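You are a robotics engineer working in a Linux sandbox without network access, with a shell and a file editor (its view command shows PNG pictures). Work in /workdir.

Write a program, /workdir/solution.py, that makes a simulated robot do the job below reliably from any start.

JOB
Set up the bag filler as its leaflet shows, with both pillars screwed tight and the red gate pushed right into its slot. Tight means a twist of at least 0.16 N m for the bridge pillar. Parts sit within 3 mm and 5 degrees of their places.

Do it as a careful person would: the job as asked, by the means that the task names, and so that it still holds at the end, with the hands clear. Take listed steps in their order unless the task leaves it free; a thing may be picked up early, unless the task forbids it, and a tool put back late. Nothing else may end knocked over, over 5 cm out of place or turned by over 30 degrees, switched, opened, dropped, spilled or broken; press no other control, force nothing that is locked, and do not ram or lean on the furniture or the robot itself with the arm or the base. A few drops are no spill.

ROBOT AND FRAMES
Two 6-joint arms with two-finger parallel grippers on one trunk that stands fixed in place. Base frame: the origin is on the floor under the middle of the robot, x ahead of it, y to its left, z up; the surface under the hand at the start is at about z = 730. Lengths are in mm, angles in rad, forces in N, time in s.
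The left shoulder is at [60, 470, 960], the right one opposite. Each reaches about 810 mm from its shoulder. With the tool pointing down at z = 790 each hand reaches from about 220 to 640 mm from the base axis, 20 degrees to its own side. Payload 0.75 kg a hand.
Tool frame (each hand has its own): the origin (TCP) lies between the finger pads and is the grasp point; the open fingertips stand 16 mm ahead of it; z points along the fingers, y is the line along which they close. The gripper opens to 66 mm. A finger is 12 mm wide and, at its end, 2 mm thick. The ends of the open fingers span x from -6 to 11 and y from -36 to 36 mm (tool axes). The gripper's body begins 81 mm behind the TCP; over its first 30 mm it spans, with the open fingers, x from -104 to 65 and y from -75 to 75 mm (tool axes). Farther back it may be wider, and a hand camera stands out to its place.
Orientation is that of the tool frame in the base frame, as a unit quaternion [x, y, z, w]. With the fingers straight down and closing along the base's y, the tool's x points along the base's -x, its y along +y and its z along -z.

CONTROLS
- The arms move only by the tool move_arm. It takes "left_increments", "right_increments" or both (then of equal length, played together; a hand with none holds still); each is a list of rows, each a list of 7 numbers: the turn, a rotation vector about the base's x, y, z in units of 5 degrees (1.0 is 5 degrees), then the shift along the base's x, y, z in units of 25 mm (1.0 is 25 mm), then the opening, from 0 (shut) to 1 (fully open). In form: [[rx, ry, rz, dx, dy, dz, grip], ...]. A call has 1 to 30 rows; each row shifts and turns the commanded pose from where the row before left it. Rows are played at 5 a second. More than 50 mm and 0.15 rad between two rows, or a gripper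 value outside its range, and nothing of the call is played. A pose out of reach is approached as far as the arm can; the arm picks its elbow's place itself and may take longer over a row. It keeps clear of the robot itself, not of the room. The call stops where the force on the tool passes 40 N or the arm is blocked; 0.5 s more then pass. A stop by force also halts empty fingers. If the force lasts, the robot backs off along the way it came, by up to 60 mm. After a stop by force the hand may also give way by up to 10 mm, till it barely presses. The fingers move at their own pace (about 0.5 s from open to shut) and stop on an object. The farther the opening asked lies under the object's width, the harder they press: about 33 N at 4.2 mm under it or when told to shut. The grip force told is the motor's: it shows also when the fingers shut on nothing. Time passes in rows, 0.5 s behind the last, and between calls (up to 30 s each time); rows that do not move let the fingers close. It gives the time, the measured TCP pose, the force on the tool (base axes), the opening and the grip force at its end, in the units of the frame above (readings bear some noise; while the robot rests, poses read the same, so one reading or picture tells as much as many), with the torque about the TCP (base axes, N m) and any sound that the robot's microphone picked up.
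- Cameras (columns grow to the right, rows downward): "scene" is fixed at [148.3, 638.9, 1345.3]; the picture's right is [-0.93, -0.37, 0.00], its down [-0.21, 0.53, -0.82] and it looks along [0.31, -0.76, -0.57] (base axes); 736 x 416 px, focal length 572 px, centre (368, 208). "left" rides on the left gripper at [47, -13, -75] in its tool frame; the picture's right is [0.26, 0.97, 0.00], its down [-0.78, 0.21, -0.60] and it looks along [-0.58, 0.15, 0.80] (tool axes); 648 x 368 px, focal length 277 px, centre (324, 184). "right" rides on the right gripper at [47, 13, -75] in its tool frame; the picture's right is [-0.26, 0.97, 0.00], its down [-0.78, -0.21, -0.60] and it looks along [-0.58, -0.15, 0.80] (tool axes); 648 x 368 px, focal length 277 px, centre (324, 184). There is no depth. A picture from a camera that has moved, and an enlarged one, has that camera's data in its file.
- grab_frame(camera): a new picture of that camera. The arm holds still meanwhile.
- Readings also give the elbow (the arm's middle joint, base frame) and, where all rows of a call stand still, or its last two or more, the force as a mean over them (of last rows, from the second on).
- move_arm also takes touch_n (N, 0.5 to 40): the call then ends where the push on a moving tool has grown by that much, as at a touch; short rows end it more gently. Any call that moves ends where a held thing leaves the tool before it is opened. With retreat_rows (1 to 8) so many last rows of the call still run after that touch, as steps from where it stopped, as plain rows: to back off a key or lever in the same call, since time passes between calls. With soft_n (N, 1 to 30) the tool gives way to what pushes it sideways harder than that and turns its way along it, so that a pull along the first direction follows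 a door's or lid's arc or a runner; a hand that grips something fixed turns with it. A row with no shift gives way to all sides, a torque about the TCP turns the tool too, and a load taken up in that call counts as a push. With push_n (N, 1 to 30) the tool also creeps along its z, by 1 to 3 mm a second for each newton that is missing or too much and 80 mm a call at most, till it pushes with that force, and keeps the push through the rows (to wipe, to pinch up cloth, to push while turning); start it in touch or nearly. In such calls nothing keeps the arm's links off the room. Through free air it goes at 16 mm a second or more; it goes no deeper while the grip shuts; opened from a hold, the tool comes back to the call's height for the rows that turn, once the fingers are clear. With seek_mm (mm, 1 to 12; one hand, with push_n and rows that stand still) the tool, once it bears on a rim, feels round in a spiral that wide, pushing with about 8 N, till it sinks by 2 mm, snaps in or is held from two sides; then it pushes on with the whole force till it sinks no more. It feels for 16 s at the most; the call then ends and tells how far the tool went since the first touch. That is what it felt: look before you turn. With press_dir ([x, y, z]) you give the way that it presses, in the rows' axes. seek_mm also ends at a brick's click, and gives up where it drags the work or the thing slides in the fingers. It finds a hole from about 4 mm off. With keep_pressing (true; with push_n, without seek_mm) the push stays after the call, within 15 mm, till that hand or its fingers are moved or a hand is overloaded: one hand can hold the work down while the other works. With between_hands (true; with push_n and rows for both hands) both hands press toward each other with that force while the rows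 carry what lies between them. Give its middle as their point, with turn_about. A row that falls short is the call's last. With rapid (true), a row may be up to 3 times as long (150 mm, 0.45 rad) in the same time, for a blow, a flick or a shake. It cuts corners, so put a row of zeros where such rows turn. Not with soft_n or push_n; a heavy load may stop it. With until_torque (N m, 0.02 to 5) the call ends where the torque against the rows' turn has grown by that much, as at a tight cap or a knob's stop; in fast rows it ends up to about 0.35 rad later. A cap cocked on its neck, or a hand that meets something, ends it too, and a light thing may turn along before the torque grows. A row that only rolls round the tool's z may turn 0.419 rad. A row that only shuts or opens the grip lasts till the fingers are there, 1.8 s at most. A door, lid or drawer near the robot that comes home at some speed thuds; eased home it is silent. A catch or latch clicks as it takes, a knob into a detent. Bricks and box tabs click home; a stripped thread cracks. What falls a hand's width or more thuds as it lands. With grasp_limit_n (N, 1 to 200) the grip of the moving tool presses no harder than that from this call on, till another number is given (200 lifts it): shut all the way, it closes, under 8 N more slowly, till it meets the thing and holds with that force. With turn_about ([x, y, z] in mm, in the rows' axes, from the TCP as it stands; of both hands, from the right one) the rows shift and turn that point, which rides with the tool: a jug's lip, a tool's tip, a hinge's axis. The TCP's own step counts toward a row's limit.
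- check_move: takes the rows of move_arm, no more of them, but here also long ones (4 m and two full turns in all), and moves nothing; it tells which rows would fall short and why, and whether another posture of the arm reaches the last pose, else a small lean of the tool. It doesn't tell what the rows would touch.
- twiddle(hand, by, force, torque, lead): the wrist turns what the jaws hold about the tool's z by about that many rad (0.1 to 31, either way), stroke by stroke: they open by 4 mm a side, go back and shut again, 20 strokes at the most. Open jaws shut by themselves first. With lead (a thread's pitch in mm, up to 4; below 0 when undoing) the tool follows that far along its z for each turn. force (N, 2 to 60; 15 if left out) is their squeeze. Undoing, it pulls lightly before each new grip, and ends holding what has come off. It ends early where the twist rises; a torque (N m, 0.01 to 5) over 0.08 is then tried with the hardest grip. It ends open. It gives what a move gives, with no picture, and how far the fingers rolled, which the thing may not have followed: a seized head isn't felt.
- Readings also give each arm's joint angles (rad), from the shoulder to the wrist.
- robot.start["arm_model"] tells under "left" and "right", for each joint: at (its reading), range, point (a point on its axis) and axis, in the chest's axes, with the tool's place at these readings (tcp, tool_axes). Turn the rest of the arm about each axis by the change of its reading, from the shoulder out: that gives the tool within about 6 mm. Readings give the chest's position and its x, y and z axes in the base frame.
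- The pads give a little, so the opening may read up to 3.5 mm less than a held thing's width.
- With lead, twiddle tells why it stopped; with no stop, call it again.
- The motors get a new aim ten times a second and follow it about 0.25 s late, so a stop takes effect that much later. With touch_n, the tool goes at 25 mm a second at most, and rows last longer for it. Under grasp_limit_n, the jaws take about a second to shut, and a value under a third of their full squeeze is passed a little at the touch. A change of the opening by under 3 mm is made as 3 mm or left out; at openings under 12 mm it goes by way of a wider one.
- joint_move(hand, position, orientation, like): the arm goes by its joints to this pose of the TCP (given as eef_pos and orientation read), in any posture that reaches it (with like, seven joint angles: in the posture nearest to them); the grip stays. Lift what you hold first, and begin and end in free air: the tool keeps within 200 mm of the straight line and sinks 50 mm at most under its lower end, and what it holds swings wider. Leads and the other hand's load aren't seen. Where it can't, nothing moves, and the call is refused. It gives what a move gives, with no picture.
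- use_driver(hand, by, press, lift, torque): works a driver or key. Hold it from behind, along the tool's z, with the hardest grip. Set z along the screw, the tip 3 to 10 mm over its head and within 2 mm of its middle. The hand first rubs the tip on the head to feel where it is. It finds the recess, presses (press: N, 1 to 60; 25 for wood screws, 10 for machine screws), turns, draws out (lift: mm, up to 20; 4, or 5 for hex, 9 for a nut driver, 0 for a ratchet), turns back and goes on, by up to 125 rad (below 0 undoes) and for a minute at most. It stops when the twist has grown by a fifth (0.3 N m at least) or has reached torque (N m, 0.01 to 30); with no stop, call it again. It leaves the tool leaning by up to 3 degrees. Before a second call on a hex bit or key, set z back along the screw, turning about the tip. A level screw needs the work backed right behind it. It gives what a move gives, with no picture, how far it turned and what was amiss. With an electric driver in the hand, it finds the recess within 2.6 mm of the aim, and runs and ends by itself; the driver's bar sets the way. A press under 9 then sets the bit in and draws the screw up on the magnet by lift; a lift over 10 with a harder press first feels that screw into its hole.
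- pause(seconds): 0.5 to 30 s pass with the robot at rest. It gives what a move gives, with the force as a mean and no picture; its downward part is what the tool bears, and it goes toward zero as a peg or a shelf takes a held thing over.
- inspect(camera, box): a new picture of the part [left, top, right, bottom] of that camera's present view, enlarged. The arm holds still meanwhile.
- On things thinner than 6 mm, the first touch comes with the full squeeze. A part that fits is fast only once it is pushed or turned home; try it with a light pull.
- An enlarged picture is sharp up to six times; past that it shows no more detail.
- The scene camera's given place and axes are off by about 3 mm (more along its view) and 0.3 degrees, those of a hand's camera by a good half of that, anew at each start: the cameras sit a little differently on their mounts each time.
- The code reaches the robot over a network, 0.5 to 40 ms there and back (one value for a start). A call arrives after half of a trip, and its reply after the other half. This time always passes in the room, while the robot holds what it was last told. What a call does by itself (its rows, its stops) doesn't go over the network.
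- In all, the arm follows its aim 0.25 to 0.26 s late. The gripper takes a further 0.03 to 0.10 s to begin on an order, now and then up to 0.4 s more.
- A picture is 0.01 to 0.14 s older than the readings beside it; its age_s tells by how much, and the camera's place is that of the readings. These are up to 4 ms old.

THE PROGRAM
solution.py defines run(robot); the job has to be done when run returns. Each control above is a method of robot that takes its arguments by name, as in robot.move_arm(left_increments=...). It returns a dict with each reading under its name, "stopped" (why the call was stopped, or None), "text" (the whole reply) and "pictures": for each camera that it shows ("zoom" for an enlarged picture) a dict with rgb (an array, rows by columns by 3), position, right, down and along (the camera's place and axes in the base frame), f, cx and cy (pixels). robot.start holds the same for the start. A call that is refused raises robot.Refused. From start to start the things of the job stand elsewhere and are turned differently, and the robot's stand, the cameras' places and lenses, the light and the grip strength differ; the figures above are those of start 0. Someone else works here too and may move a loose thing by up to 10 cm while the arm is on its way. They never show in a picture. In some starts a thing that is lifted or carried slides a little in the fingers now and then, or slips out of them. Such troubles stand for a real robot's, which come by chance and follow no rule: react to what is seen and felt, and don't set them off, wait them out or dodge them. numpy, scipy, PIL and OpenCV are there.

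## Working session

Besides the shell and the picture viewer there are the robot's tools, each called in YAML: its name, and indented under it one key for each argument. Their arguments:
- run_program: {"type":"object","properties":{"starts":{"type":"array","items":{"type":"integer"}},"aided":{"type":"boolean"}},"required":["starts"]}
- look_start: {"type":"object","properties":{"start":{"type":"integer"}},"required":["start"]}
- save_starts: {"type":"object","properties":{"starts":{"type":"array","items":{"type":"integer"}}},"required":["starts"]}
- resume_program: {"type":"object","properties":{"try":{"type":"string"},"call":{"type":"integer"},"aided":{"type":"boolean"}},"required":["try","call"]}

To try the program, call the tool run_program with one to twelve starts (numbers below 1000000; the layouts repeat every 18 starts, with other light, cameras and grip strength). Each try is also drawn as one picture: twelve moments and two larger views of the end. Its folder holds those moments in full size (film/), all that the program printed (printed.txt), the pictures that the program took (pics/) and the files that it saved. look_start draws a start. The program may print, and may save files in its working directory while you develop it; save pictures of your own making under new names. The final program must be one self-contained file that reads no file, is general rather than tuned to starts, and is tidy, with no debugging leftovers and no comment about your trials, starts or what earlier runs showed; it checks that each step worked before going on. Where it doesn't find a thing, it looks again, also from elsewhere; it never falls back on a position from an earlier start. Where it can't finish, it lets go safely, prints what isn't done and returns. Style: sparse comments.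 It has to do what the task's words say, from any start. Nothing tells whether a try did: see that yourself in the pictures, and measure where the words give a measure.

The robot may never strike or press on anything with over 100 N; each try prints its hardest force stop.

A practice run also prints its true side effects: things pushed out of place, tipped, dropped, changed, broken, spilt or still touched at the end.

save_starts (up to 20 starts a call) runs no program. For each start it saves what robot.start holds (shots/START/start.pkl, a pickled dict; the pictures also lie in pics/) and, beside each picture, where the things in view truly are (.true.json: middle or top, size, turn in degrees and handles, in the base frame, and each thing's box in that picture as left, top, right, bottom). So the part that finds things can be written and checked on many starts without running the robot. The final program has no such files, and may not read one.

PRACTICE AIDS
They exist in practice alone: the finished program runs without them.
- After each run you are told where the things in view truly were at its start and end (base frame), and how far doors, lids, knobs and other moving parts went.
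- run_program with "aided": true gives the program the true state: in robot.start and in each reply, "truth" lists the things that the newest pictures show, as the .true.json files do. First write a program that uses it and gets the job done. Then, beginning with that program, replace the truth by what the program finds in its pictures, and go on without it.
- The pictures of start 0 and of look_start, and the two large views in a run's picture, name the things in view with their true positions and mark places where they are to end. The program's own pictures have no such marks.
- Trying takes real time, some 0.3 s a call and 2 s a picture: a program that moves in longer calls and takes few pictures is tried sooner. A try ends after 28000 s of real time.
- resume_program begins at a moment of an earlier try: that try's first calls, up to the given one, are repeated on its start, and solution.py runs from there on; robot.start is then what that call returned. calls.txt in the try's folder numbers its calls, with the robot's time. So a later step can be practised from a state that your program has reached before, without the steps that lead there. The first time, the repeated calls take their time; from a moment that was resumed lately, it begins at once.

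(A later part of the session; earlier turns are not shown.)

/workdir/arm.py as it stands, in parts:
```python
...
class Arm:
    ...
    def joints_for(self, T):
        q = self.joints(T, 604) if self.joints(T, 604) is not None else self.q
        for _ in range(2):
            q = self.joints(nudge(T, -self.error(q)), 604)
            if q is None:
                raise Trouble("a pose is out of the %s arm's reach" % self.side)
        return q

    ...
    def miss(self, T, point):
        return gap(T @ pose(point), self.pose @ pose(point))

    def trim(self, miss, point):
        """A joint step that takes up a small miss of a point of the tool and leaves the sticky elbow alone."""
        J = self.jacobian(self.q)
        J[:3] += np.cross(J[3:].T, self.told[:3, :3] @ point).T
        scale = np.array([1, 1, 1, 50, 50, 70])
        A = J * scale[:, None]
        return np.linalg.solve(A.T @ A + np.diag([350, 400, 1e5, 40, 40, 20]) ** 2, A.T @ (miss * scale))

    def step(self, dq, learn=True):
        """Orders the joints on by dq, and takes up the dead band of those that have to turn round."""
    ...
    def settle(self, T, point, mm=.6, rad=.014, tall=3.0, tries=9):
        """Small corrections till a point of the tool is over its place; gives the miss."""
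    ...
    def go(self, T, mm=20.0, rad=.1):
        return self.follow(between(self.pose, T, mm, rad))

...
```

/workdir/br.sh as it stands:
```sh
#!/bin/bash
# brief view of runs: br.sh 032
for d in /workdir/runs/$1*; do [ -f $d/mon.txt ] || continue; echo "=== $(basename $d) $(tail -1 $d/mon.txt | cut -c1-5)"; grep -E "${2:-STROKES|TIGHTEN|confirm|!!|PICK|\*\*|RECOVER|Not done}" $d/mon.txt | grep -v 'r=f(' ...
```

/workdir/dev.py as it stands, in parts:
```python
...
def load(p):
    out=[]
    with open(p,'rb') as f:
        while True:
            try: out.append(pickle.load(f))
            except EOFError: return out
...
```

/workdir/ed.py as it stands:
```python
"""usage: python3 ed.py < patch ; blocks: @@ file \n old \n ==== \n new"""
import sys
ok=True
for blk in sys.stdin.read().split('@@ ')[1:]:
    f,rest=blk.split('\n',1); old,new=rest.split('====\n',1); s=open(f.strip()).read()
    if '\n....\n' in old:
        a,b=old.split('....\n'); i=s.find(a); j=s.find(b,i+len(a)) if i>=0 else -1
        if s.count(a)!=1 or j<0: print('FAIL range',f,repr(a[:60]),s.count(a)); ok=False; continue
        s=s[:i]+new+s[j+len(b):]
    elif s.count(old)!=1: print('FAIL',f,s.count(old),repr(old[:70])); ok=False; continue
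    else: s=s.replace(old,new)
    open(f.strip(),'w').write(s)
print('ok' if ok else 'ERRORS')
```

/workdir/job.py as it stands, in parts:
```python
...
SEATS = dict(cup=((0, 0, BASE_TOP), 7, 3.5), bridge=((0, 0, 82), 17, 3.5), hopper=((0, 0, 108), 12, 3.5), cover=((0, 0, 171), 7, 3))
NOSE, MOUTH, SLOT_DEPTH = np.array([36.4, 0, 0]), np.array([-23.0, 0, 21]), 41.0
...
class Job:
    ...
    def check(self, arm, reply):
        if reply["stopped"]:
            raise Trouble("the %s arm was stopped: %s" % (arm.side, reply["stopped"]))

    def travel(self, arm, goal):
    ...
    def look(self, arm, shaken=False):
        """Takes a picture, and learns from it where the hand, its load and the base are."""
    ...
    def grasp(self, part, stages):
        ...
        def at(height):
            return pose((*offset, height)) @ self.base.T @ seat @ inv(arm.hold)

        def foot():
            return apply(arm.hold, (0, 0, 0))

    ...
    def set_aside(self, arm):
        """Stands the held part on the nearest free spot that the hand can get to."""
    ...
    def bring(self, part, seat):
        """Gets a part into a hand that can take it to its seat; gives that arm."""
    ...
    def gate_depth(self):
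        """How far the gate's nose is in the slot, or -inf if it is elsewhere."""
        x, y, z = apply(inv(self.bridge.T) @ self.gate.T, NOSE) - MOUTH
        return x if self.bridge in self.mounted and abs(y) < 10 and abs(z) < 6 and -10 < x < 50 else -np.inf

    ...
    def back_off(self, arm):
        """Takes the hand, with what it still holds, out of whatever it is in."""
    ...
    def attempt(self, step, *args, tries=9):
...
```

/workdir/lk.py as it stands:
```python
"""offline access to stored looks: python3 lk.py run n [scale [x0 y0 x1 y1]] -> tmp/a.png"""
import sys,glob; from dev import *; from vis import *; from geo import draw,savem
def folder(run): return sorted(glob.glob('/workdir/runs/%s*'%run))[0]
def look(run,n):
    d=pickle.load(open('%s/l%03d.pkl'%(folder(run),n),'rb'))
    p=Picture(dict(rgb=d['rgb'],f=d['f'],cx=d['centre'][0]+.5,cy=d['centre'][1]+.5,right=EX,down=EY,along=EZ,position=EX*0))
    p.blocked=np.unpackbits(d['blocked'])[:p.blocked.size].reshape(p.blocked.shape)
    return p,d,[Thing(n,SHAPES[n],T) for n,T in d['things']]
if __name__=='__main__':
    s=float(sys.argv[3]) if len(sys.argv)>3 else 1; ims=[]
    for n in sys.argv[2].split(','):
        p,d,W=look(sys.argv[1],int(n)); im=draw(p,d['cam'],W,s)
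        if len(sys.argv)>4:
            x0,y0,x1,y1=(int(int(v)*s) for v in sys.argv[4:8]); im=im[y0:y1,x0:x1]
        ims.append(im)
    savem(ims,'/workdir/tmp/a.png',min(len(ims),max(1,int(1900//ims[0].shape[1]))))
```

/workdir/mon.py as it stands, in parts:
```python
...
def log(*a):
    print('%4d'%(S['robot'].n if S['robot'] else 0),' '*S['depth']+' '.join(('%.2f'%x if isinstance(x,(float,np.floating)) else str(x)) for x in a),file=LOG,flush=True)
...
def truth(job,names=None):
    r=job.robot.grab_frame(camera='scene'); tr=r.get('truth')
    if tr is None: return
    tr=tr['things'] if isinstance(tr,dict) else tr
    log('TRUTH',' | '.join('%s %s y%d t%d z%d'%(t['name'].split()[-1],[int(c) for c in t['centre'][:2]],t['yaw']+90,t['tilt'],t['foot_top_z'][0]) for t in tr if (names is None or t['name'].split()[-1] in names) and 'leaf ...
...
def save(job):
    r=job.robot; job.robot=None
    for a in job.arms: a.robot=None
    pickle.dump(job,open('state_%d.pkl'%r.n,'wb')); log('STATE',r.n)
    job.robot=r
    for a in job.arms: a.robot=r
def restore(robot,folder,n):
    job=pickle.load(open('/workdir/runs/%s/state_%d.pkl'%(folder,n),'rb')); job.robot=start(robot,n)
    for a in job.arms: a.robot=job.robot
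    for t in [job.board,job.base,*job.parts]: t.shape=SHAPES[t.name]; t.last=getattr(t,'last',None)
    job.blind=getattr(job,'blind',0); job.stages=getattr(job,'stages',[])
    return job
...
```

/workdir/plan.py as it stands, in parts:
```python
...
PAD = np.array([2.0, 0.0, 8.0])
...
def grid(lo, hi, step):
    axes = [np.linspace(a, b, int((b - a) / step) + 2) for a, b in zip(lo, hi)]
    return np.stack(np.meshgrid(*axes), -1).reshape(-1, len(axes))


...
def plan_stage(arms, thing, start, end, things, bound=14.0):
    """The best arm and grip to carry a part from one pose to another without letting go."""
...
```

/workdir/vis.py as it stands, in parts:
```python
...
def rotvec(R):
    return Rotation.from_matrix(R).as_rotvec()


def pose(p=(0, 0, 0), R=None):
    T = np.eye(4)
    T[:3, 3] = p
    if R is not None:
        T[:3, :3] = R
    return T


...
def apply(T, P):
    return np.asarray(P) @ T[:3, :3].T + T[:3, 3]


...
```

```bash
cd /workdir && cat > g1.py <<'E'
import sys; from lk import *; from job import *
run=sys.argv[1]; L=load(folder(run)+'/log.pkl'); n0=int(sys.argv[2]); look_n=int(sys.argv[3]); a,b=int(sys.argv[4]),int(sys.argv[5]); side=sys.argv[6]
p,d,W=look(run,look_n); br=[t for t in W if t.name=='bridge'][0].T
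told=lambda r: pose(r[side+'_eef_pos'],Rotation.from_quat(r[side+'_orientation']).as_matrix())
import re
call=[int(l.split()[0]) for l in open(folder(run)+'/mon.txt') if re.search(r'look %d '%look_n,l)][0]
E=d['cam']@inv(d['mount'])@inv(told(L[call-n0][2]))
order=None
for i in range(a,b+1):
    n,k,r=L[i-n0]
    if n!='move_arm': continue
    G=inv(br)@E@told(r)@d['hold']; rows=np.array(k[side+'_increments']).sum(0)
    print(i,'nose',(apply(G,NOSE)-MOUTH).round(1),'rpy',np.degrees(rotvec(G[:3,:3])).round(1),'d',(rows[3:6]*25).round(1),(rows[:3]*5).round(1),'F',np.round(r[side+'_force']),'M',np.round(r[side+'_moment'],1))
E
grep -E "look [0-9]+ " runs/034_start1/mon.txt | sed 's/  */ /g' | cut -c1-220 | sed -n 11,22p; python3 g1.py 034 600 15 658 681 right
```

```text
 644 look 11 r [347.5 36.8 758.8] surp [ 0.49 -0.2 -0.24 0. 0.08 -0.03] base [ 0.13 0.11 -0.01] cam 0.87/129 base 0.82/88
 653 look 12 r [349.2 36.1 802.5] surp [ 0.04 0.13 -0.43 0. -0.03 0.09] base [ 0.04 -0. -0.01] gate 0.91/51 gate 0.91/51 gate 0.69/37 gate 0.55/31 gate 0.47/28 cam 0.93/161 base 0.76/53 hold [-0.72 -0.11 -0.01 0.44 2.31 
 657 look 13 r [417.2 -42.2 906.9] surp [-0.24 0.11 0.03 -0. 0.07 0.01] base [-0.02 0.04 0.02] gate 0.94/51 gate 0.94/51 gate 0.67/36 gate 0.57/33 gate 0.45/27 cam 0.96/183 base 0.92/95 hold [-0.84 -0.18 0.29 0.53 3.61 -
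 659 look 14 r [423.4 -43.4 888.5] surp [ 0.04 0.03 0.25 0.02 -0. -0.01] base [-0.25 0.06 0.01] gate 0.96/52 gate 0.95/53 gate 0.67/36 gate 0.55/31 gate 0.35/18 cam 0.94/175 base 0.88/111 hold [-0.8 -0.23 0.19 0.53 3.6 -
 665 look 15 r [422.4 -45.1 870.9] surp [ 0. 0.04 0.08 -0.01 -0. -0.01] base [-0.02 -0.07 0.07] gate 0.96/53 gate 0.96/52 gate 0.75/40 gate 0.28/13 gate 0.32/16 cam 0.76/136 base 0.73/93 hold [-0.69 -0.24 -0.09 0.29 1.51
 682 look 16 r [436.5 -47.2 864.4] surp [-0.26 0.07 -0.21 -0.04 0.01 0.01] base [ 0.29 -0.09 0.02] gate 0.70/26 gate 0.95/36 gate 0.94/32 gate 0.26/10 gate 0.20/9 cam 0.91/192 base 0.87/154 hold [ 0.44 -0.31 -1.29 0.51 -
 688 look 17 r [419.9 -45.3 904.7] surp [-0.15 -0.01 -0.08 0.04 0.01 -0.01] base [0.12 0.09 0.02] gate 0.98/54 gate 0.98/53 gate 0.98/53 gate 0.52/29 gate 0.50/30 cam 0.99/181 base 1.00/94 hold [-0.15 -0.38 -0.25 0.66 -1
 690 look 18 r [424.9 -46.2 886.9] surp [-0.03 -0.04 0.12 -0.02 0.01 0. ] base [-0.14 0.14 -0.04] gate 0.98/54 gate 0.98/52 gate 0.81/44 gate 0.31/16 gate 0.42/23 cam 0.96/161 base 0.98/109 hold [-0.26 -0.43 0. 0.62 -1.8
 699 look 19 r [425.3 -44.6 874.3] surp [-0.02 -0. -0.09 -0. 0.01 -0.01] base [0.05 0. 0.02] gate 0.96/53 gate 0.96/53 gate 0.81/44 gate 0.42/16 gate 0.31/14 cam 0.86/142 base 0.77/94 hold [-0.34 -0.47 0.2 0.57 -1.85 0.6
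 724 look 20 r [464.6 -49.1 868.6] surp [-0.16 0.15 0.09 0.01 0.02 -0.05] base [ 0.07 -0.12 0.1 ] gate 0.87/20 gate 0.42/16 gate 0.50/11 gate 0.40/10 gate 0.41/13 cam 0.88/250 base 0.82/175 hold [-0.33 -0.49 0.08 0.64 -1
 730 look 21 r [418.5 -41.3 906.8] surp [ 0.03 0.01 0.01 -0.01 -0.01 0. ] base [-0.22 0.04 -0.06] gate 0.96/53 gate 0.96/53 gate 0.81/44 gate 0.54/30 gate 0.47/28 cam 0.98/169 base 0.98/88 hold [-0.36 -0.51 0.26 0.58 -2.
 732 look 22 r [424.2 -39.9 889.1] surp [ 0.04 0.04 0.05 -0.01 0.01 0.01] base [-0.24 -0.09 -0.09] gate 0.96/53 gate 0.96/53 gate 0.80/43 gate 0.30/16 gate 0.36/20 cam 0.96/161 base 0.93/114 hold [-0.33 -0.54 0.19 0.52 -Traceback (most recent call last):
  File "/workdir/g1.py", line 7, in <module>
    E=d['cam']@inv(d['mount'])@inv(told(L[call-n0][2]))
                                   ~~~~^^^^^^^^^^^^^^^
  File "/workdir/g1.py", line 4, in <lambda>
    told=lambda r: pose(r[side+'_eef_pos'],Rotation.from_quat(r[side+'_orientation']).as_matrix())
                        ~^^^^^^^^^^^^^^^^^
KeyError: 'right_eef_pos'
```

```bash
cd /workdir && sed -i 's/told(L\[call-n0\]\[2\])/told([x[2] for x in L[:call-n0+1] if side+"_eef_pos" in x[2]][-1])/' g1.py && python3 g1.py 034 600 15 658 681 right; python3 g1.py 034 600 19 700 723 right
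```

```text
658 nose [-7.3 -2.4 14.7] rpy [-1.3  4.7 -6.8] d [  8.   -5.2 -39.1] [-2.  -0.1 -0.7] F [0. 0. 3.] M [-0.1  0.2 -0. ]
660 nose [-6.3 -3.  11.8] rpy [-1.2  4.5 -6.9] d [ 0.3  0.3 -2. ] [ 0.1 -0.1 -0. ] F [1. 1. 3.] M [-0.1  0.2 -0. ]
661 nose [-5.8 -3.4  8.8] rpy [-1.2  4.4 -6.9] d [-0.8  1.  -2. ] [ 0.3  0.2 -0. ] F [2. 3. 2.] M [-0.2  0.1 -0. ]
662 nose [-5.9 -3.7  6.7] rpy [-1.2  4.4 -6.9] d [-0.4  0.3 -2.8] [ 0.1  0.1 -0. ] F [3. 2. 2.] M [-0.2  0.1 -0. ]
663 nose [-6.  -4.2  2.9] rpy [-1.1  4.4 -6.9] d [-0.5  0.1 -3. ] [ 0.   0.1 -0. ] F [2. 2. 2.] M [-0.2  0.   0. ]
664 nose [-7.1 -5.1 -2.7] rpy [-1.2  4.4 -6.9] d [-0.6 -0.7 -4.9] [-0.1  0.1 -0. ] F [4. 5. 5.] M [-0.2 -0.1  0. ]
666 nose [-7.  -4.4 -1.6] rpy [-1.   5.9 -7.5] d [3.4 1.9 2.7] [ 0.3  1.4 -0.1] F [ -9. -11.   0.] M [ 0.  -0.3 -0. ]
667 nose [-6.3 -3.9 -6.5] rpy [-1.2  5.4 -7.3] d [  0.2  -4.6 -12.5] [-1.1 -0.4 -0.6] F [-1.  1.  6.] M [-0.1  0.  -0. ]
668 nose [-5.4 -3.6 -9.3] rpy [-1.4  5.4 -7.3] d [3.1 1.5 1.7] [ 0.3 -0.3  0.4] F [-10. -10.   3.] M [ 0.2 -0.3 -0. ]
669 nose [-3.3 -2.9 -8.9] rpy [-1.4  5.6 -7.3] d [2.  1.2 0. ] [ 0. -0.  0.] F [-9. -9.  1.] M [ 0.2 -0.2 -0. ]
670 nose [-0.4 -0.4 -8.2] rpy [-1.3  4.6 -7.5] d [-1.8  5.8 -0.7] [ 0.1 -0.8  0.1] F [-2. -4.  4.] M [-0.1  0.1 -0. ]
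671 nose [-0.3  0.1 -9.5] rpy [-1.3  4.5 -7.9] d [1. 2. 0.] [0. 0. 0.] F [-10. -12.   2.] M [ 0.2 -0.2 -0.1]
672 nose [  2.7   0.7 -10.5] rpy [-1.2  3.9 -9.6] d [ 3.2  4.2 -0.6] [ 0.5 -1.4 -0.6] F [-2. -3.  4.] M [-0.2  0.3 -0.3]
673 nose [  3.7   0.7 -11.2] rpy [-1.1  3.6 -8.2] d [ 2.9 -4.6 14.7] [ 1.1 -1.5  1.3] F [ 9. 12.  0.] M [-0.   0.2 -0.3]
674 nose [  5.8   0.7 -10.8] rpy [-0.6  2.3 -5. ] d [ 0.6 -4.1 -0.6] [ 0.3 -1.4  2.1] F [ 9. 13. -1.] M [-0.   0.2 -0.1]
675 nose [  7.    0.8 -10.6] rpy [-0.3  1.1 -2.3] d [ 1.4 -4.2 -0.5] [ 0.4 -1.4  2.1] F [11. 16. -3.] M [-0.2  0.4 -0. ]
676 nose [ 7.6  0.5 -9.3] rpy [ 0.1 -0.  -1.2] d [ 1.2 -3.9 -1. ] [ 0.1 -1.2  1. ] F [ 9. 14. -2.] M [-0.3  0.4 -0.1]
677 nose [ 8.1  0.5 -6.4] rpy [-0.4 -0.1 -0.7] d [4.1 0.4 6.7] [-0.  -0.6  0.3] F [-2.  0. -7.] M [ 0.2  0.2 -0.1]
678 nose [ 8.2 -0.5 -6.1] rpy [-0.6 -0.1 -0.4] d [  0.5  -3.4 -15.9] [-1.8  1.1  0.1] F [-9. -8. -1.] M [ 0.3  0.1 -0. ]
679 nose [ 8.5 -0.3 -5.3] rpy [-0.9 -0.1 -0.1] d [ 2.7 -0.3  2. ] [-0.  -0.2  0. ] F [-13. -10.  -2.] M [ 0.3  0.2 -0.1]
680 nose [ 9.7  0.5 -4.2] rpy [-1.   0.  -0.1] d [ 2.6 -0.2  1.8] [ 0.  -0.2 -0.1] F [-13. -12.  -1.] M [ 0.2  0.1 -0.1]
681 nose [10.7  0.3 -3.6] rpy [-1.1 -0.1 -0.1] d [ 2.5 -0.6  1.4] [-0.1 -0.1 -0.1] F [-11.  -9.  -1.] M [ 0.   0.5 -0.1]
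700 nose [-6.1 -5.3 -1.1] rpy [-1.1  5.8 -7.6] d [1.5 1.4 1.7] [-0.3 -0.7 -0.1] F [-9. -9.  1.] M [ 0.2 -0.1 -0. ]
701 nose [-5.7 -5.1 -2.6] rpy [-1.1  5.5 -7.6] d [ 0.2 -1.8 -7. ] [-0.5 -0.2 -0.5] F [1. 2. 6.] M [-0.1  0.   0. ]
702 nose [-5.4 -5.1 -2.6] rpy [-1.4  5.5 -7.7] d [2.5 0.8 2.4] [ 0.1 -0.1  0.3] F [-10. -10.   3.] M [ 0.2 -0.2 -0. ]
703 nose [-3.9 -3.9 -2.6] rpy [-1.4  5.4 -7.6] d [1.3 0.4 0.1] [-0.2  0.2  0.1] F [-11. -10.   2.] M [ 0.2 -0.3 -0.1]
704 nose [-0.2 -0.3 -2.1] rpy [-1.6  4.6 -8.1] d [-0.9  6.1 -0.7] [ 0.3 -0.9 -0.2] F [-11. -11.   2.] M [ 0.2 -0.2 -0.1]
705 nose [ 0.7 -0.2 -1.8] rpy [-1.9  4.8 -8.7] d [1.1 3.4 5.6] [ 0.  -0.  -0.4] F [-11. -13.  -1.] M [ 0.  -0.1 -0.1]
706 nose [ 4.3 -0.7 -1.2] rpy [-1.9  4.2 -9.7] d [ 2.6  2.6 -0.3] [-0.1 -1.  -0.6] F [-11. -13.  -1.] M [-0.1  0.2 -0.1]
707 nose [ 6.6 -0.8 -1.7] rpy [-1.8  3.7 -9.2] d [ 6.3 -4.5 12.3] [ 1.2 -1.6  1.1] F [ 9. 11.  1.] M [-0.2  0.2 -0.2]
708 nose [ 9.5 -0.7 -1.7] rpy [-1.1  2.4 -6. ] d [ 1.1 -3.6 -0.5] [ 0.4 -1.4  2. ] F [12. 13.  0.] M [-0.1  0.2 -0.1]
709 nose [12.2 -0.8 -0.9] rpy [-0.5  1.2 -3.7] d [ 2.  -3.9 -0.5] [ 0.4 -1.4  2. ] F [12. 14. -3.] M [-0.1  0.2 -0. ]
710 nose [13.4 -1.7 -0.4] rpy [-0.3  0.1 -1.9] d [ 1.7 -3.4 -0.5] [ 0.2 -1.3  1. ] F [12. 14. -3.] M [-0.1  0.3  0. ]
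711 nose [13.8 -1.6  0.7] rpy [-0.7  0.2 -1.1] d [  1.6  -2.2 -15. ] [-1.5  1.   1. ] F [-9. -8. -1.] M [ 0.1  0.1 -0. ]
712 nose [15.8 -1.9 -0. ] rpy [-1.1  0.3 -0.5] d [ 2.1 -1.3 -0.2] [-0.3  0.1  0.4] F [-10. -10.  -2.] M [0.3 0.  0. ]
713 nose [16.7 -2.2 -0.2] rpy [-1.4  0.4 -0.1] d [ 2.1 -0.9  0. ] [-0.2  0.1  0.3] F [-11. -11.  -4.] M [0.2 0.  0. ]
714 nose [18.  -1.9 -0.2] rpy [-1.4  0.3  0.1] d [ 2.  -0.8  0.1] [-0.2  0.1  0. ] F [-12. -10.  -2.] M [ 0.2 -0.  -0. ]
715 nose [20.3 -1.7 -0.1] rpy [-1.6  0.4  0.1] d [ 2.5 -0.2  0.2] [ 0.   0.  -0.2] F [-10.  -9.  -1.] M [ 0.2 -0.   0. ]
716 nose [22.4 -1.8 -0.4] rpy [-1.5  0.5 -0.2] d [ 2.5 -0.3  0.2] [-0.   0.  -0.2] F [-11. -11.  -2.] M [0.2 0.  0. ]
717 nose [25.  -1.9 -0.2] rpy [-1.5  0.5 -0.2] d [ 2.4 -0.5  0.3] [-0.1  0.   0.2] F [-12. -10.  -2.] M [ 0.2 -0.1  0. ]
718 nose [26.8 -1.8 -0.1] rpy [-1.7  0.5 -0.2] d [ 2.5 -0.3  0.3] [-0. -0.  0.] F [-11. -10.  -3.] M [ 0.3 -0.   0. ]
719 nose [29.4 -1.6  0. ] rpy [-1.7  0.5 -0. ] d [ 2.3 -0.5  0.3] [-0.1  0.  -0. ] F [-13. -12.  -3.] M [ 0.2 -0.   0. ]
720 nose [32.  -1.6  0.2] rpy [-1.7  0.5 -0. ] d [ 2.4 -0.5 -0.4] [-0.1  0.1 -0. ] F [-12. -10.  -2.] M [ 0.2 -0.1  0. ]
721 nose [33.6 -1.7  0.3] rpy [-1.7  0.5  0.1] d [ 2.4 -0.4 -0.3] [-0.1  0.   0. ] F [-12. -11.  -3.] M [ 0.2 -0.1  0. ]
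722 nose [35.1 -1.5  0.5] rpy [-1.8  0.5  0.1] d [ 2.5 -0.3  0.3] [ 0. -0.  0.] F [-12. -11.  -3.] M [ 0.2 -0.1  0. ]
723 nose [36.9 -1.6  0.4] rpy [-1.8  0.5  0.2] d [ 2.5 -0.3  0.3] [ 0.  -0.  -0.1] F [-13. -10.  -4.] M [ 0.2 -0.1  0. ]
```

```bash
cd /workdir && python3 ed.py <<'E'
@@ job.py
    def advance(self, arm, at, end, free_till, point=(0, 0, 0), lag=5.0, step=2.5):
....
        return reached
====
    def advance(self, arm, at, end, free_till, point, steer=np.ones(6), patience=4.2, step=2.5):
        """Goes along at(s) toward end till the hand is held back, steering a point while it is free; gives the s reached."""
        way = at(1)[:3, 3] - at(0)[:3, 3]
        reached, lag = -arm.miss(at(0), point)[:3] @ way, 0.0
        for _ in range(int((reached - end) / step * 1.5) + 4):
            if reached <= end or lag > patience:
                break
            dq = arm.joints_for(at(reached - step)) - arm.joints_for(at(reached))
            if reached > free_till:
                dq += .5 * arm.trim(arm.miss(at(reached), point) * steer, point)
            self.check(arm, arm.step(dq, learn=False))
            before, reached = reached, -arm.miss(at(0), point)[:3] @ way
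            lag = .8 * lag + step - (before - reached)
        return reached
@@ job.py
            self.advance(arm, at, depth + 8, 0)
            self.look(arm)
            self.advance(arm, at, -9, depth + .5)
====
            self.advance(arm, at, depth + 8, 0, foot())
            self.look(arm)
            self.advance(arm, at, -6, depth + .5, foot())
@@ job.py
    def gate_hand(self, arm, depth, side=0.0, lift=0.0, yaw=0.0, dip=0.0):
....
            self.check(arm, arm.step(arm.joints_for(B) - arm.joints_for(A), learn=False))
====
    def gate_hand(self, arm, depth, side=0.0, yaw=0.0, dip=0.0, press=0.0, lift=0.0):
        """The hand's pose for a pose of the gate's nose. With a yaw, the corner away from the arm leads and hangs low."""
        turn = rot(EZ * yaw * arm.sign) @ rot(EY * dip) @ rot(EX * yaw * arm.sign / 5)
        gate = self.bridge.T @ pose(MOUTH + [depth, side * arm.sign, lift], turn) @ pose(-NOSE)
        return gate @ inv(arm.hold) @ pose(PAD, rot(arm.hold[:3, 1] * press)) @ pose(-PAD)

    def enter_slot(self, arm):
        """Lands the nose on the lip, puts one corner in and leads it against its wall, which brings the other in line."""
        def glide(s):
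            return self.gate_hand(arm, -7 - .6 * s, *ENTRY[0][1:4], lift=.8 * s)

        self.travel(arm, glide(32))
        self.look(arm)
        self.check(arm, arm.go(glide(17), 5))
        self.look(arm)
        arm.settle(glide(17), apply(arm.hold, NOSE), 1.5, .012, 4)
        self.advance(arm, glide, 2, 0, apply(arm.hold, NOSE), patience=7)
        self.look(arm)
        path = [arm.pose] + [self.gate_hand(arm, *way) for way in ENTRY]
        for A, B in zip(path, path[1:]):
            dq = arm.joints_for(B) - arm.joints_for(A) + .5 * arm.trim(arm.miss(A, PAD) * HEIGHT, PAD)
            self.check(arm, arm.step(dq, learn=False))
@@ job.py
                self.grasp(self.gate, [stage])
....
            if short > 20:
====
                self.grasp(self.gate, [stage])
                press = 0
            else:
                self.enter_slot(self.bring(self.gate, seat))
                press = ENTRY[-1][4]
            arm = self.busy
            short = self.advance(arm, lambda s: self.gate_hand(arm, SLOT_DEPTH - s, press=press), -2, 14, PAD, HEIGHT, 7)
            if short > 20:
@@ job.py
LIP = grid((-31, -20, 20.7), (-26, 20, 20.7), 4)
====
LIP = grid((-31, -20, 20.7), (-26, 20, 20.7), 4)
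# The gate's way in: depth, side, yaw, dip, and a further turn of the hand that keeps the nose down on the lip.
ENTRY = [(-5, 3.5, .12, .12, .02), (-2.5, 3.5, .12, .11, .035), (0, 3, .12, .1, .045), (2, 1.5, .12, .085, .055),
         (3.5, -.5, .12, .075, .06), (5, -2.5, .12, .065, .06), (7.5, -3, .09, .05, .06), (10, -2.5, .06, .035, .06),
         (12.5, -2, .04, .02, .06), (15, -1.2, .02, .01, .06), (18, -.5, 0, 0, .06)]
HEIGHT = np.eye(6)[2]
@@ plan.py
    return (max(stretch - 570, 0) / 25) ** 2 + .5 * q[3] ** 2 + .15 * q[5] ** 2
====
    return (max(stretch - 545, 0) / 30) ** 2 + .5 * q[3] ** 2 + .15 * q[5] ** 2
@@ plan.py
    if best[0] > 3.5:
====
    if best[0] > 5:
@@ plan.py
                second = plan_stage(arms, thing, spot, end, things, best[0] - 3)
                first = second and plan_stage(arms, thing, thing.T, spot, things, best[0] - 3 - second.cost)
                if first:
                    best = first.cost + second.cost + 3, [first, second]
====
                second = plan_stage(arms, thing, spot, end, things, best[0] - 4)
                first = second and plan_stage(arms, thing, thing.T, spot, things, best[0] - 4 - second.cost)
                if first:
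                    best = first.cost + second.cost + 4, [first, second]
E
cat > solution.py <<'E'
import sys; sys.path.insert(0,'/workdir')
from mon import *
def run(robot):
    job=restore(robot,'032_start1',600)
    try:
        seat = job.mounted[job.bridge] @ pose(MOUTH - NOSE + EX * SLOT_DEPTH)
        arm=job.bring(job.gate,seat); save(job)
        gh=job.gate_hand
        for side,roll,dip,yaw in ((0,0,0,0),(2,0,0,0),(-2,0,0,0),(0,1.5,0,0),(0,-1.5,0,0),(0,0,2,1),(0,0,-2,-1)):
            E=pose(NOSE+EY*side*arm.sign,rot(np.radians([roll*arm.sign,dip,yaw*arm.sign])))@pose(-NOSE)
            job.gate_hand=lambda arm,*a,**k: gh(arm,*a,**k)@arm.hold@E@inv(arm.hold)
            try:
                job.enter_slot(arm)
                short=job.advance(arm, lambda s: job.gate_hand(arm, SLOT_DEPTH - s, press=.06), -2, 14, PAD, HEIGHT, 7)
                job.look(arm)
                log('RESULT',side,roll,dip,yaw,'short',short,'depth',job.gate_depth(),'pitch',np.degrees(np.arctan2(inv(arm.hold)[0,2],-inv(arm.hold)[2,2])))
            except Trouble as e: log('RESULT',e)
            job.back_off(arm); job.look(arm)
            del job.gate_hand
            if np.arctan2(inv(arm.hold)[0,2],-inv(arm.hold)[2,2])<.1:
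                job.set_aside(arm); arm=job.bring(job.gate,seat)
        job.attempt(job.slide_gate)
        job.attempt(job.mount,job.hopper,*SEATS['hopper'])
        job.attempt(job.mount,job.cover,*SEATS['cover'])
        job.attempt(job.finish)
    except: log(traceback.format_exc())
    truth(job)
E
python3 -c "import mon" && rm mon.txt
```

```text
ok
```

resume_program:
  try: "032_start1"
  call: 600
  aided: true

```text
start 1: the program ran to its end; ended at 1183 s after 504 calls; force stops 0; side effects: none; picture: runs/035_start1/film.png
truly, at the start (base frame, mm): catch cup middle [401.0, 70.0, 758.0], turned -46.0 degrees; hopper bridge middle [362.0, -74.0, 759.0], turned -4.0 degrees; slide gate middle [406.0, 178.0, 763.0], turned -90.0 degrees; button hopper middle [540.0, -240.0, 782.0], turned -90.0 degrees; hopper cover middle [358.0, -227.0, 754.0], turned 60.0 degrees; bridge pillar middle [550.0, 165.0, 788.0], turned -90.0 degrees; bridge pillar middle [550.0, 105.0, 788.0], turned -90.0 degrees; filler board middle [450.0, -50.0, 744.0], turned -90.0 degrees; filler base middle [510.0, -50.0, 753.0], turned -90.0 degrees
truly, at the end (base frame, mm): catch cup middle [512.0, -48.0, 774.0], turned -80.0 degrees; hopper bridge middle [507.0, -49.0, 840.0], turned -90.0 degrees; slide gate middle [493.0, -48.0, 854.0], turned -90.0 degrees; button hopper middle [512.0, -50.0, 882.0], turned -56.0 degrees; hopper cover middle [511.0, -50.0, 925.0], turned 120.0 degrees; bridge pillar middle [512.0, -117.0, 805.0], turned -131.0 degrees; bridge pillar middle [512.0, 19.0, 805.0], turned -113.0 degrees
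```

```bash
cd /workdir && ./br.sh 035 "RESULT|!!|PICK|RECOVER|confirm|\*\*|Error|File|others" 180 | tail -60
```

```text
=== 035_start1 1104 
 600 PICK gate 2 left t0 w24 az0>0 to [344. 40. 739.] cost 0.9
 604 others gate 0.97/85
 631 PICK gate 1 right t12 w24 az0>0 to [501. -49. 842.] cost 2.1
 635 others cover 0.80/56 gate 0.93/77
 689 RESULT 0 0 0 0 short -2.03 depth 42.03 pitch 9.84
 732 RESULT 2 0 0 0 short 2.60 depth 37.59 pitch 4.46
 756 PICK gate 1 right t12 w24 az0>0 to [501. -49. 842.] cost 2.5
 759 others cover 0.79/119 gate 0.93/76 hopper 0.86/57
 799 RESULT -2 0 0 0 short 38.88 depth 0.63 pitch 10.53
 832 RESULT 0 1.50 0 0 short 29.54 depth 9.30 pitch 2.32
 857 PICK gate 1 right t18 w24 az0>0 to [502. -49. 842.] cost 3.4
 860 others cover 0.85/139 gate 0.84/69 hopper 0.86/55
 898 RESULT 0 -1.50 0 0 short 38.84 depth -inf pitch 16.50
 931 RESULT 0 0 2 1 short 22.81 depth 16.50 pitch 16.08
 976 RESULT 0 0 -2 -1 short -1.95 depth 34.14 pitch 21.49
1027 confirm gate [-0.28 0.48 0.09 0.08 -0.2 -0.1 ] gate 0.85/61 gate 0.66/47 gate 0.77/63
1028 PICK hopper 1 right t24 w3 az24>59 to [519. -48. 847.] cost 1.2
1031 others hopper 0.99/169
1064 confirm hopper [ 0.92 -0.5 0.49 0.08 0.1 0. ] hopper 0.97/163 hopper 0.98/165 hopper 0.98/165
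1065 PICK cover 1 right t24 w23 az-11>47 to [520. -49. 910.] cost 4.5
1068 others cover 0.81/111
1100 confirm cover [-0.54 -1.58 0. 0.14 0.07 0. ] cover 0.75/107 cover 0.75/107 cover 0.75/107
```

```bash
cd /workdir && grep -E "look [0-9]+ |RESULT|advance" runs/035_start1/mon.txt | sed 's/  */ /g; s/ surp.*hold/ hold/' | cut -c1-120 | sed -n 20,75p
```

```text
 689 look 16 r [471. -46.5 866.3] hold [-1.8 0.23 1.59 -1.32 -2.64 0.65]
 689 RESULT 0 0 0 0 short -2.03 depth 42.03 pitch 9.84
 693 look 17 r [414.6 -46.3 902.1] hold [-0.95 0.26 0.2 -1.42 -5.33 0.82]
 696 look 18 r [407.9 -44.1 900. ] hold [-0.91 0.3 0.14 -1.55 -5.38 0.81]
 698 look 19 r [414.1 -44.7 886.8] hold [-0.9 0.32 0.07 -1.63 -5.32 0.9 ]
 704 advance 6 to 2 reached 1.27 off [ 0.84 0.66 0.37 0.02 -0.35 -0.15] F [-10.1 -10.8 -1.8]
 705 look 20 r [425.7 -43.5 875.1] hold [-0.86 0.34 0. -1.64 -5.33 0.89]
 731 advance 15 to -2 reached 2.60 off [ 0.33 3.75 -0.18 -1.75 2.06 0.08] F [-18.9 -15.6 0. ]
 732 look 21 r [467.7 -46. 865.7] hold [-1.41 0.33 1.23 -1.79 -8.04 1.22]
 732 RESULT 2 0 0 0 short 2.60 depth 37.59 pitch 4.46
 736 look 22 r [416.7 -46.9 898.2] hold [ -0.49 0.37 -0.18 -1.9 -11.45 1.29]
 740 look 23 r [ 372.3 -137.6 796.8] hold [ -0.45 0.41 -0.07 -2.1 -11.56 1.3 ]
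 745 advance 4 to 8 reached 6.22 off [ 0.47 1.65 -0.06 -0.09 -0.1 0.07] F [-2. -2.7 2.3]
 746 look 24 r [ 371.5 -133.4 768.6] hold [ -0.49 0.43 -0.04 -1.96 -11.49 1.29]
 751 advance 5 to -6 reached -1.50 off [ 1.14 2.05 -0.13 -0.15 -0.23 -0.14] F [-3.3 -4.2 14.2]
 752 look 25 r [ 372.3 -133.2 760.9] hold [ -0.45 0.46 -0.14 -1.86 -11.97 1.08]
 756 look 26 r [ 371.7 -131.4 799.1] surp [-0.11 -0.08 -0.18 0.01 0.01 -0. ] base [-0.01 -0.07 -0. ] cam 0.93/164 base 1
 759 look 27 r [ 344.1 -132.3 871. ] surp [-0.09 -0.08 0.1 -0.06 0.03 0.03] base [-0.02 0.01 -0.01] cam 0.94/245 base 0.
 762 look 28 r [ 368.1 -132.3 808.1] surp [-0.85 -0.59 0.26 -0.09 0.12 -0.03] base [0.07 0.01 0.02] cam 0.96/201 base 1.
 764 look 29 r [ 369.5 -133.7 761.7] surp [0.31 0.09 0.05 0.03 0.02 0.01] base [-0.05 -0.15 -0.02] cam 0.96/130 base 1.0
 768 look 30 r [ 368.4 -132.8 796.5] hold [-0.74 0.09 0.08 -0.47 -0.12 -0.19]
 771 look 31 r [404.6 -40.8 896.8] hold [-0.81 0.12 0.3 -0.59 -0.34 -0.09]
 773 look 32 r [413.6 -38.7 887.5] hold [-0.83 0.13 0.43 -0.6 -0.42 -0.07]
 782 advance 8 to 2 reached 0.44 off [ 0.48 -0.06 1.35 -0.32 1.4 0.1 ] F [-7.6 -8.9 0.3]
 783 look 33 r [423.4 -40.7 875. ] hold [-0.9 0.14 0.63 -0.61 -0.44 0.03]
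 798 advance 4 to -2 reached 38.88 off [ 0.42 7.09 2.26 -1.37 2.52 0.93] F [-14. -11.6 1.9]
 799 look 34 r [428.9 -38.5 867.5] hold [-1.14 0.1 0.73 -0.37 -1.5 0.93]
 799 RESULT -2 0 0 0 short 38.88 depth 0.63 pitch 10.53
 803 look 35 r [413.3 -38.1 901.5] hold [-0.7 0.18 0.31 -0.75 -3.3 0.45]
 806 look 36 r [405.3 -41.9 899.3] hold [-0.71 0.21 0.38 -0.87 -3.46 0.38]
 808 look 37 r [413.5 -42.2 886.6] hold [-0.7 0.21 0.36 -1.01 -3.49 0.44]
 814 advance 6 to 2 reached 1.62 off [ 0.43 0.7 0.12 0.15 -0.31 0.07] F [ -8.5 -10.4 0.2]
 815 look 38 r [423.6 -41. 874.5] hold [-0.7 0.2 0.4 -0.94 -3.46 0.39]
 831 advance 5 to -2 reached 29.54 off [ 0.4 6.61 0.25 -2.26 2.42 -2.34] F [-17.6 -14.5 0.6]
 832 look 39 r [439.5 -40.6 865. ] hold [ 1.08 0.09 -1.91 -0.8 -9.73 1.98]
 832 RESULT 0 1.50 0 0 short 29.54 depth 9.30 pitch 2.32
 836 look 40 r [413.9 -37.9 898. ] hold [-0.17 0.23 -0.5 -1.82 -9.34 0.87]
 840 look 41 r [ 370. -137.3 796.1] hold [-0.35 0.26 -0.18 -2.09 -9.42 0.99]
 845 advance 3 to 8 reached 7.56 off [ 1.32 2.15 -0.16 0.63 -0.31 0.06] F [-2. -2.8 3.4]
 846 look 42 r [ 370.1 -133.6 768.7] hold [-0.44 0.26 0.02 -1.98 -9.45 1. ]
 852 advance 6 to -6 reached -0.91 off [ 3.05 3.94 -0.47 0.81 -0.86 0.17] F [-5. -5.7 14.7]
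 853 look 43 r [ 371.8 -131.7 760.1] hold [-0.51 0.24 -0.06 -1.6 -9.41 0.93]
 857 look 44 r [ 373.1 -128.8 800.2] surp [-0.19 -0.01 -0.15 0.05 0.03 -0.04] base [-0.02 -0.06 -0.01] cam 0.93/173 base
 860 look 45 r [ 335.6 -130.6 866. ] surp [ 0.08 -0.18 -0.26 -0. -0.01 0.01] base [ 0.03 -0.01 -0.01] cam 0.93/242 base 
 863 look 46 r [ 370.6 -131.5 807.8] surp [-0.45 -0.35 0.34 -0.02 -0. -0.01] base [-0.01 -0. -0.01] cam 0.95/248 base 0.
 865 look 47 r [ 370.4 -131.6 763.6] surp [ 0.08 -0.1 -0.06 0.03 0.03 -0.02] base [ 0.01 -0.08 -0.01] cam 0.95/138 base 
 869 look 48 r [ 371.3 -129.3 798.6] hold [-0.42 0.08 0.26 -0.46 0.2 -0.09]
 872 look 49 r [403.1 -43.3 898.5] hold [-0.43 0.11 0.35 -0.51 0.03 -0.08]
 874 look 50 r [413.4 -41.9 889.8] hold [-0.43 0.12 0.44 -0.5 -0.04 -0.05]
 881 advance 7 to 2 reached 1.99 off [0.76 1.63 0.72 0.37 0.13 0.01] F [-3.3 -4. 2.1]
 882 look 51 r [422.8 -41.5 877.6] hold [-0.83 0.33 1.33 -1.99 2.04 -1.55]
 897 advance 4 to -2 reached 38.84 off [ 0.5 15.08 1.94 0.52 2.7 -0.61] F [-13.3 -11.2 4.1]
 898 look 52 r [428.2 -33.1 869.8] hold [-0.39 0.29 0.58 -1.7 -1.78 -0.93]
 898 RESULT 0 -1.50 0 0 short 38.84 depth -inf pitch 16.50
 901 look 53 r [426.4 -33.2 903.6] hold [-0.44 0.27 0.57 -1.61 -1.55 -0.79]
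 904 look 54 r [407.2 -41.3 903. ] hold [-0.54 0.29 0.68 -1.65 -1.52 -0.84]
```

```bash
cd /workdir && python3 g1.py 035 600 33 781 798 right | cut -c1-130; echo; python3 g1.py 035 600 38 816 831 right| cut -c1-130; echo;  python3 g1.py 035 600 51 876 897 right| cut -c1-130; python3 lk.py 035 33,34,51,52 2 230 130 430 330
```

```text
781 nose [-9.8 -1.7  2.5] rpy [-1.4  8.3 -6.7] d [ 1.7  0.2 -2. ] [ 0.  -0.1 -0.1] F [ -8. -10.  -0.] M [-0.  0. -0.]
782 nose [-7.3 -1.9  0. ] rpy [-1.4  8.3 -6.7] d [ 2.1 -0.2 -2. ] [-0.1 -0.2 -0.1] F [-8. -9.  0.] M [-0.2  0.1  0. ]
784 nose [-5.   0.4 -0.9] rpy [-0.6  8.1 -6.7] d [-0.6 -1.1 -5. ] [ 0.2  0.4 -0.2] F [-1. -3.  3.] M [ 0.  -0.2  0.1]
785 nose [-4.2  0.7 -0.8] rpy [-0.3  8.7 -6.8] d [3.3 2.2 3.9] [0.6 0.1 0.4] F [ -9. -10.  -1.] M [ 0.1 -0.2  0. ]
786 nose [-2.4  1.2 -0.6] rpy [-0.2  8.6 -6.7] d [ 2.   0.1 -1.2] [-0.1  0.1  0. ] F [-10. -10.   1.] M [ 0.1 -0.2 -0. ]
787 nose [-2.   2.  -1.1] rpy [-0.5  8.7 -7.2] d [-0.   2.9 -1.8] [-0.1 -0.2 -0. ] F [-11. -12.   3.] M [ 0.1 -0.2 -0.1]
788 nose [-1.9  2.2 -1.2] rpy [-1.   8.5 -7.6] d [-0.3  0.7 -1.7] [-0.5  0.1 -0.4] F [-11. -12.   2.] M [ 0.2 -0.2 -0.1]
789 nose [-2.5  3.5 -2.8] rpy [-0.9  8.4 -8.4] d [ 1.2  3.4 -0.5] [ 0.1 -0.7 -0.4] F [-12. -13.   4.] M [-0.1 -0.  -0.2]
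790 nose [-2.1  4.6 -4.5] rpy [-0.9  7.6 -6.9] d [ 2.6 -2.9 14.4] [ 1.2 -1.8  1.4] F [ 9. 12.  0.] M [-0.1  0.2 -0.2]
791 nose [-1.3  6.1 -5. ] rpy [-0.5  6.8 -5.1] d [ 1.9 -2.7 -1.7] [ 0.3 -1.   1.5] F [ 7. 12.  1.] M [-0.1  0.2 -0.2]
792 nose [-0.7  6.6 -5.1] rpy [-0.2  6.1 -3.9] d [ 2.  -2.1 -1.8] [ 0.1 -0.9  1. ] F [ 5. 10.  2.] M [-0.2  0.2 -0.2]
793 nose [-0.   7.4 -5. ] rpy [-0.3  5.6 -2.3] d [ 2.  -2.7 -0.8] [ 0.2 -0.7  1. ] F [ 5. 11.  2.] M [-0.1  0.2 -0.2]
794 nose [ 0.7  7.8 -4.9] rpy [-0.1  5.1 -1. ] d [ 2.8 -2.2 -1.2] [ 0.2 -0.7  1. ] F [ 5. 11.  1.] M [-0.2  0.1 -0.2]
795 nose [ 0.8  7.8 -4.7] rpy [-0.5  5.1 -0. ] d [  0.1  -3.  -10.8] [-1.5  1.3 -0. ] F [-12. -10.  -1.] M [0.3 0.  0. ]
796 nose [ 0.8  8.2 -4.7] rpy [-0.9  5.6 -0.1] d [ 2.4 -0.3 -0.6] [-0.   0.   0.2] F [-15. -12.   1.] M [ 0.1 -0.2 -0. ]
797 nose [ 0.7  8.6 -4.9] rpy [-1.2  5.7  0.6] d [ 0.4 -2.6 -0.3] [-0.7  0.6 -0. ] F [-10.  -8.   2.] M [0.3 0.  0. ]
798 nose [ 0.8  8.7 -5. ] rpy [-1.5  5.9  0.8] d [ 2.1 -0.6 -0.8] [-0.1  0.1  0.2] F [-14. -12.   2.] M [ 0.1 -0.2 -0. ]

816 nose [-5.4 -2.3  0.3] rpy [-2.3  8.2 -6.3] d [ 2.8 -1.1 -0.2] [0.1 1.4 0.1] F [ -9. -11.  -0.] M [ 0.1 -0.3 -0.1]
817 nose [-3.7 -1.2  0.6] rpy [-2.2  8.4 -6.4] d [2.6 0.2 0.1] [0.1 0.2 0. ] F [-11. -12.  -1.] M [ 0.2 -0.2 -0. ]
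818 nose [-0.1 -0.3  0.4] rpy [-2.2  8.4 -6.4] d [2.7 0.8 0.1] [ 0.1 -0.1  0. ] F [-11. -12.  -1.] M [ 0.1 -0.2 -0. ]
819 nose [0.8 0.2 0.5] rpy [-2.5  8.4 -6.9] d [ 0.7  3.7 -0.5] [-0.3 -0.5 -0.1] F [-13. -14.   0.] M [ 0.1 -0.1 -0.2]
820 nose [0.6 0.5 0.4] rpy [-2.7  8.6 -7.6] d [0.7 1.5 0. ] [-0.4 -0.  -0.4] F [-10. -11.   1.] M [ 0.   0.1 -0.1]
821 nose [0.9 0.4 0.2] rpy [-2.8  8.  -9.4] d [ 2.4  3.3 -0.3] [ 0.2 -0.8 -0.6] F [-17. -18.   3.] M [ 0.  -0.1 -0.4]
822 nose [ 1.3  1.4 -2.3] rpy [-2.9  7.4 -9.1] d [ 2.4 -1.  11. ] [ 1.1 -1.7  1.5] F [2. 5. 3.] M [-0.1  0.2 -0.5]
823 nose [ 2.2  1.7 -3. ] rpy [-2.5  6.5 -7.4] d [ 2.2 -2.3 -1.9] [ 0.3 -1.   1.5] F [ 7. 12.  3.] M [-0.1  0.2 -0.6]
824 nose [ 3.1  2.7 -4.5] rpy [-2.4  5.7 -6.1] d [ 2.3 -1.7 -1.8] [ 0.2 -1.   1. ] F [5. 9. 3.] M [-0.1  0.2 -0.6]
825 nose [ 4.   3.  -5.4] rpy [-2.   5.3 -5.5] d [ 2.4 -2.1 -1. ] [ 0.2 -0.7  1. ] F [4. 8. 2.] M [ 0.   0.2 -0.6]
826 nose [ 9.   2.7 -5.1] rpy [-2.   4.4 -3.6] d [ 2.9 -2.1 -0.7] [ 0.2 -0.7  1. ] F [6. 9. 3.] M [-0.1  0.2 -0.5]
827 nose [10.   2.7 -4.7] rpy [-2.4  4.6 -2.1] d [ -0.5  -3.6 -13.7] [-1.9  1.7 -0. ] F [-15. -14.  -0.] M [ 0.4 -0.2 -0.3]
828 nose [10.1  2.9 -5. ] rpy [-2.6  4.9 -2. ] d [ 2.  -0.7 -0.2] [-0.1  0.1  0. ] F [-16. -16.   1.] M [ 0.4 -0.2 -0.3]
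829 nose [10.   2.5 -5.6] rpy [-3.1  5.4 -2.3] d [ 2.  -0.7 -0.2] [-0.1  0.1  0. ] F [-9. -5.  4.] M [ 0.2  0.1 -0.4]
830 nose [10.   2.4 -6. ] rpy [-3.4  5.7 -2.3] d [ 0.2 -2.7  0.7] [-0.8  0.7 -0. ] F [-14. -12.   1.] M [ 0.6 -0.  -0.3]
831 nose [10.1  2.2 -6.1] rpy [-3.7  5.9 -2.2] d [ 1.6 -1.1 -0.1] [-0.2  0.2  0. ] F [-18. -14.   1.] M [ 0.7 -0.1 -0.3]

876 nose [-14.4   0.1   6.5] rpy [ 1.7  9.1 -4.9] d [ 2.1 -0.6 -2. ] [-0.  -0.  -0.2] F [ -7. -10.  -1.] M [ 0.1 -0.2  0.1]
877 nose [-11.4  -0.    6.4] rpy [ 2.   8.9 -5. ] d [ 2.2  0.5 -0.7] [ 0.1 -0.1  0.2] F [-3. -4.  1.] M [-0.2  0.1 -0.1]
878 nose [-11.3  -0.6   4.1] rpy [ 1.8  9.  -5. ] d [ 1.3 -0.6 -2.3] [ 0.   0.4 -0.1] F [-6. -6.  2.] M [-0.2  0.  -0. ]
879 nose [-10.8  -0.6   1.6] rpy [ 1.8  9.  -5. ] d [ 1.4  0.4 -2.1] [0.1 0.  0. ] F [-6. -8.  1.] M [-0.2  0.1 -0. ]
880 nose [-8.7  0.  -0.9] rpy [ 1.8  9.2 -5. ] d [ 2.   0.6 -1.9] [ 0.2 -0.1  0. ] F [-6. -8.  0.] M [-0.2  0.1 -0. ]
881 nose [-7.7  1.  -1.1] rpy [ 2.1  9.  -5. ] d [ 1.5 -0.4 -2.1] [-0.1  0.  -0. ] F [-3. -4.  2.] M [-0.3  0.  -0. ]
883 nose [-8.5  0.  -2.3] rpy [ 0.8  8.1 -6.6] d [-1.1 -0.3 -2. ] [-2.1 -0.8 -1.8] F [-7. -9.  0.] M [ 0.2 -0.1  0. ]
884 nose [-8.   0.5 -3.3] rpy [ 0.7  8.5 -7. ] d [ 1.4  0.7 -0.7] [0.3 0.5 0. ] F [-9. -9.  1.] M [ 0.1 -0.3 -0. ]
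885 nose [-7.9  0.8 -3.5] rpy [ 0.7  8.6 -7. ] d [2.2 0.4 0.3] [-0.1  0.  -0. ] F [ -9. -11.   1.] M [ 0.  -0.3 -0. ]
886 nose [-7.5  3.4 -3.5] rpy [ 0.8  8.6 -7.4] d [-3.4  5.6 -1.2] [ 0.  -0.3 -0.1] F [ -8. -11.   2.] M [ 0.1 -0.2 -0.1]
887 nose [-7.5  4.1 -3.7] rpy [ 0.8  8.4 -7.7] d [-0.2  1.6 -0.6] [-0.3 -0.  -0.3] F [ -8. -10.   1.] M [ 0.2 -0.1 -0.1]
888 nose [-4.8  7.3 -3.3] rpy [ 0.9  7.8 -7.8] d [ 1.   3.1 -1.3] [ 0.2 -0.7 -0.4] F [-3. -3.  2.] M [-0.2  0.1 -0.1]
889 nose [-2.8  8.9 -4.4] rpy [ 1.   6.9 -6.2] d [ 4.2 -2.5 14.4] [ 1.4 -1.9  1.6] F [ 9. 13. -1.] M [-0.1  0.1 -0.1]
890 nose [-1.   9.4 -3.9] rpy [ 1.4  6.1 -4.5] d [ 2.2 -2.7 -1.6] [ 0.3 -1.   1.5] F [ 8. 12. -0.] M [-0.2  0.1 -0.1]
891 nose [-0.4 10.3 -3.9] rpy [ 1.5  5.4 -3.5] d [ 2.2 -2.  -1.8] [ 0.2 -0.9  1. ] F [ 5. 10.  2.] M [-0.3  0.1 -0.2]
892 nose [ 0.3 10.3 -3.8] rpy [ 1.8  4.7 -2.4] d [ 2.4 -2.3 -1.5] [ 0.2 -0.7  1. ] F [3. 9. 1.] M [-0.2  0.  -0.2]
893 nose [ 0.9 11.2 -4.1] rpy [ 2.3  4.4 -1.4] d [ 3.  -2.2 -0.5] [ 0.3 -0.7  1. ] F [3. 9. 4.] M [-0.3  0.  -0.3]
894 nose [ 1.2 12.  -3.4] rpy [ 2.2  4.9 -0.8] d [ -0.2   0.1 -10.1] [-0.6  1.5 -0.3] F [-12. -11.   2.] M [-0.  -0.3 -0. ]
895 nose [ 1.2 12.5 -3.9] rpy [ 2.1  5.2 -1. ] d [ 0.6 -0.4 -1.2] [-0.   0.6 -0.2] F [-12. -11.   4.] M [-0.  -0.4 -0.1]
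896 nose [ 1.  12.9 -4.6] rpy [ 2.   5.6 -0.9] d [ 1.6 -0.6 -0.4] [-0.2  0.4 -0.1] F [-10.  -6.   5.] M [-0.2 -0.2 -0.1]
897 nose [ 0.5 13.6 -6.1] rpy [ 1.9  6.1 -0.8] d [ 1.5 -0.3 -1.1] [ 0.   0.4 -0.1] F [-13. -11.   4.] M [ 0.  -0.4 -0.1]
```

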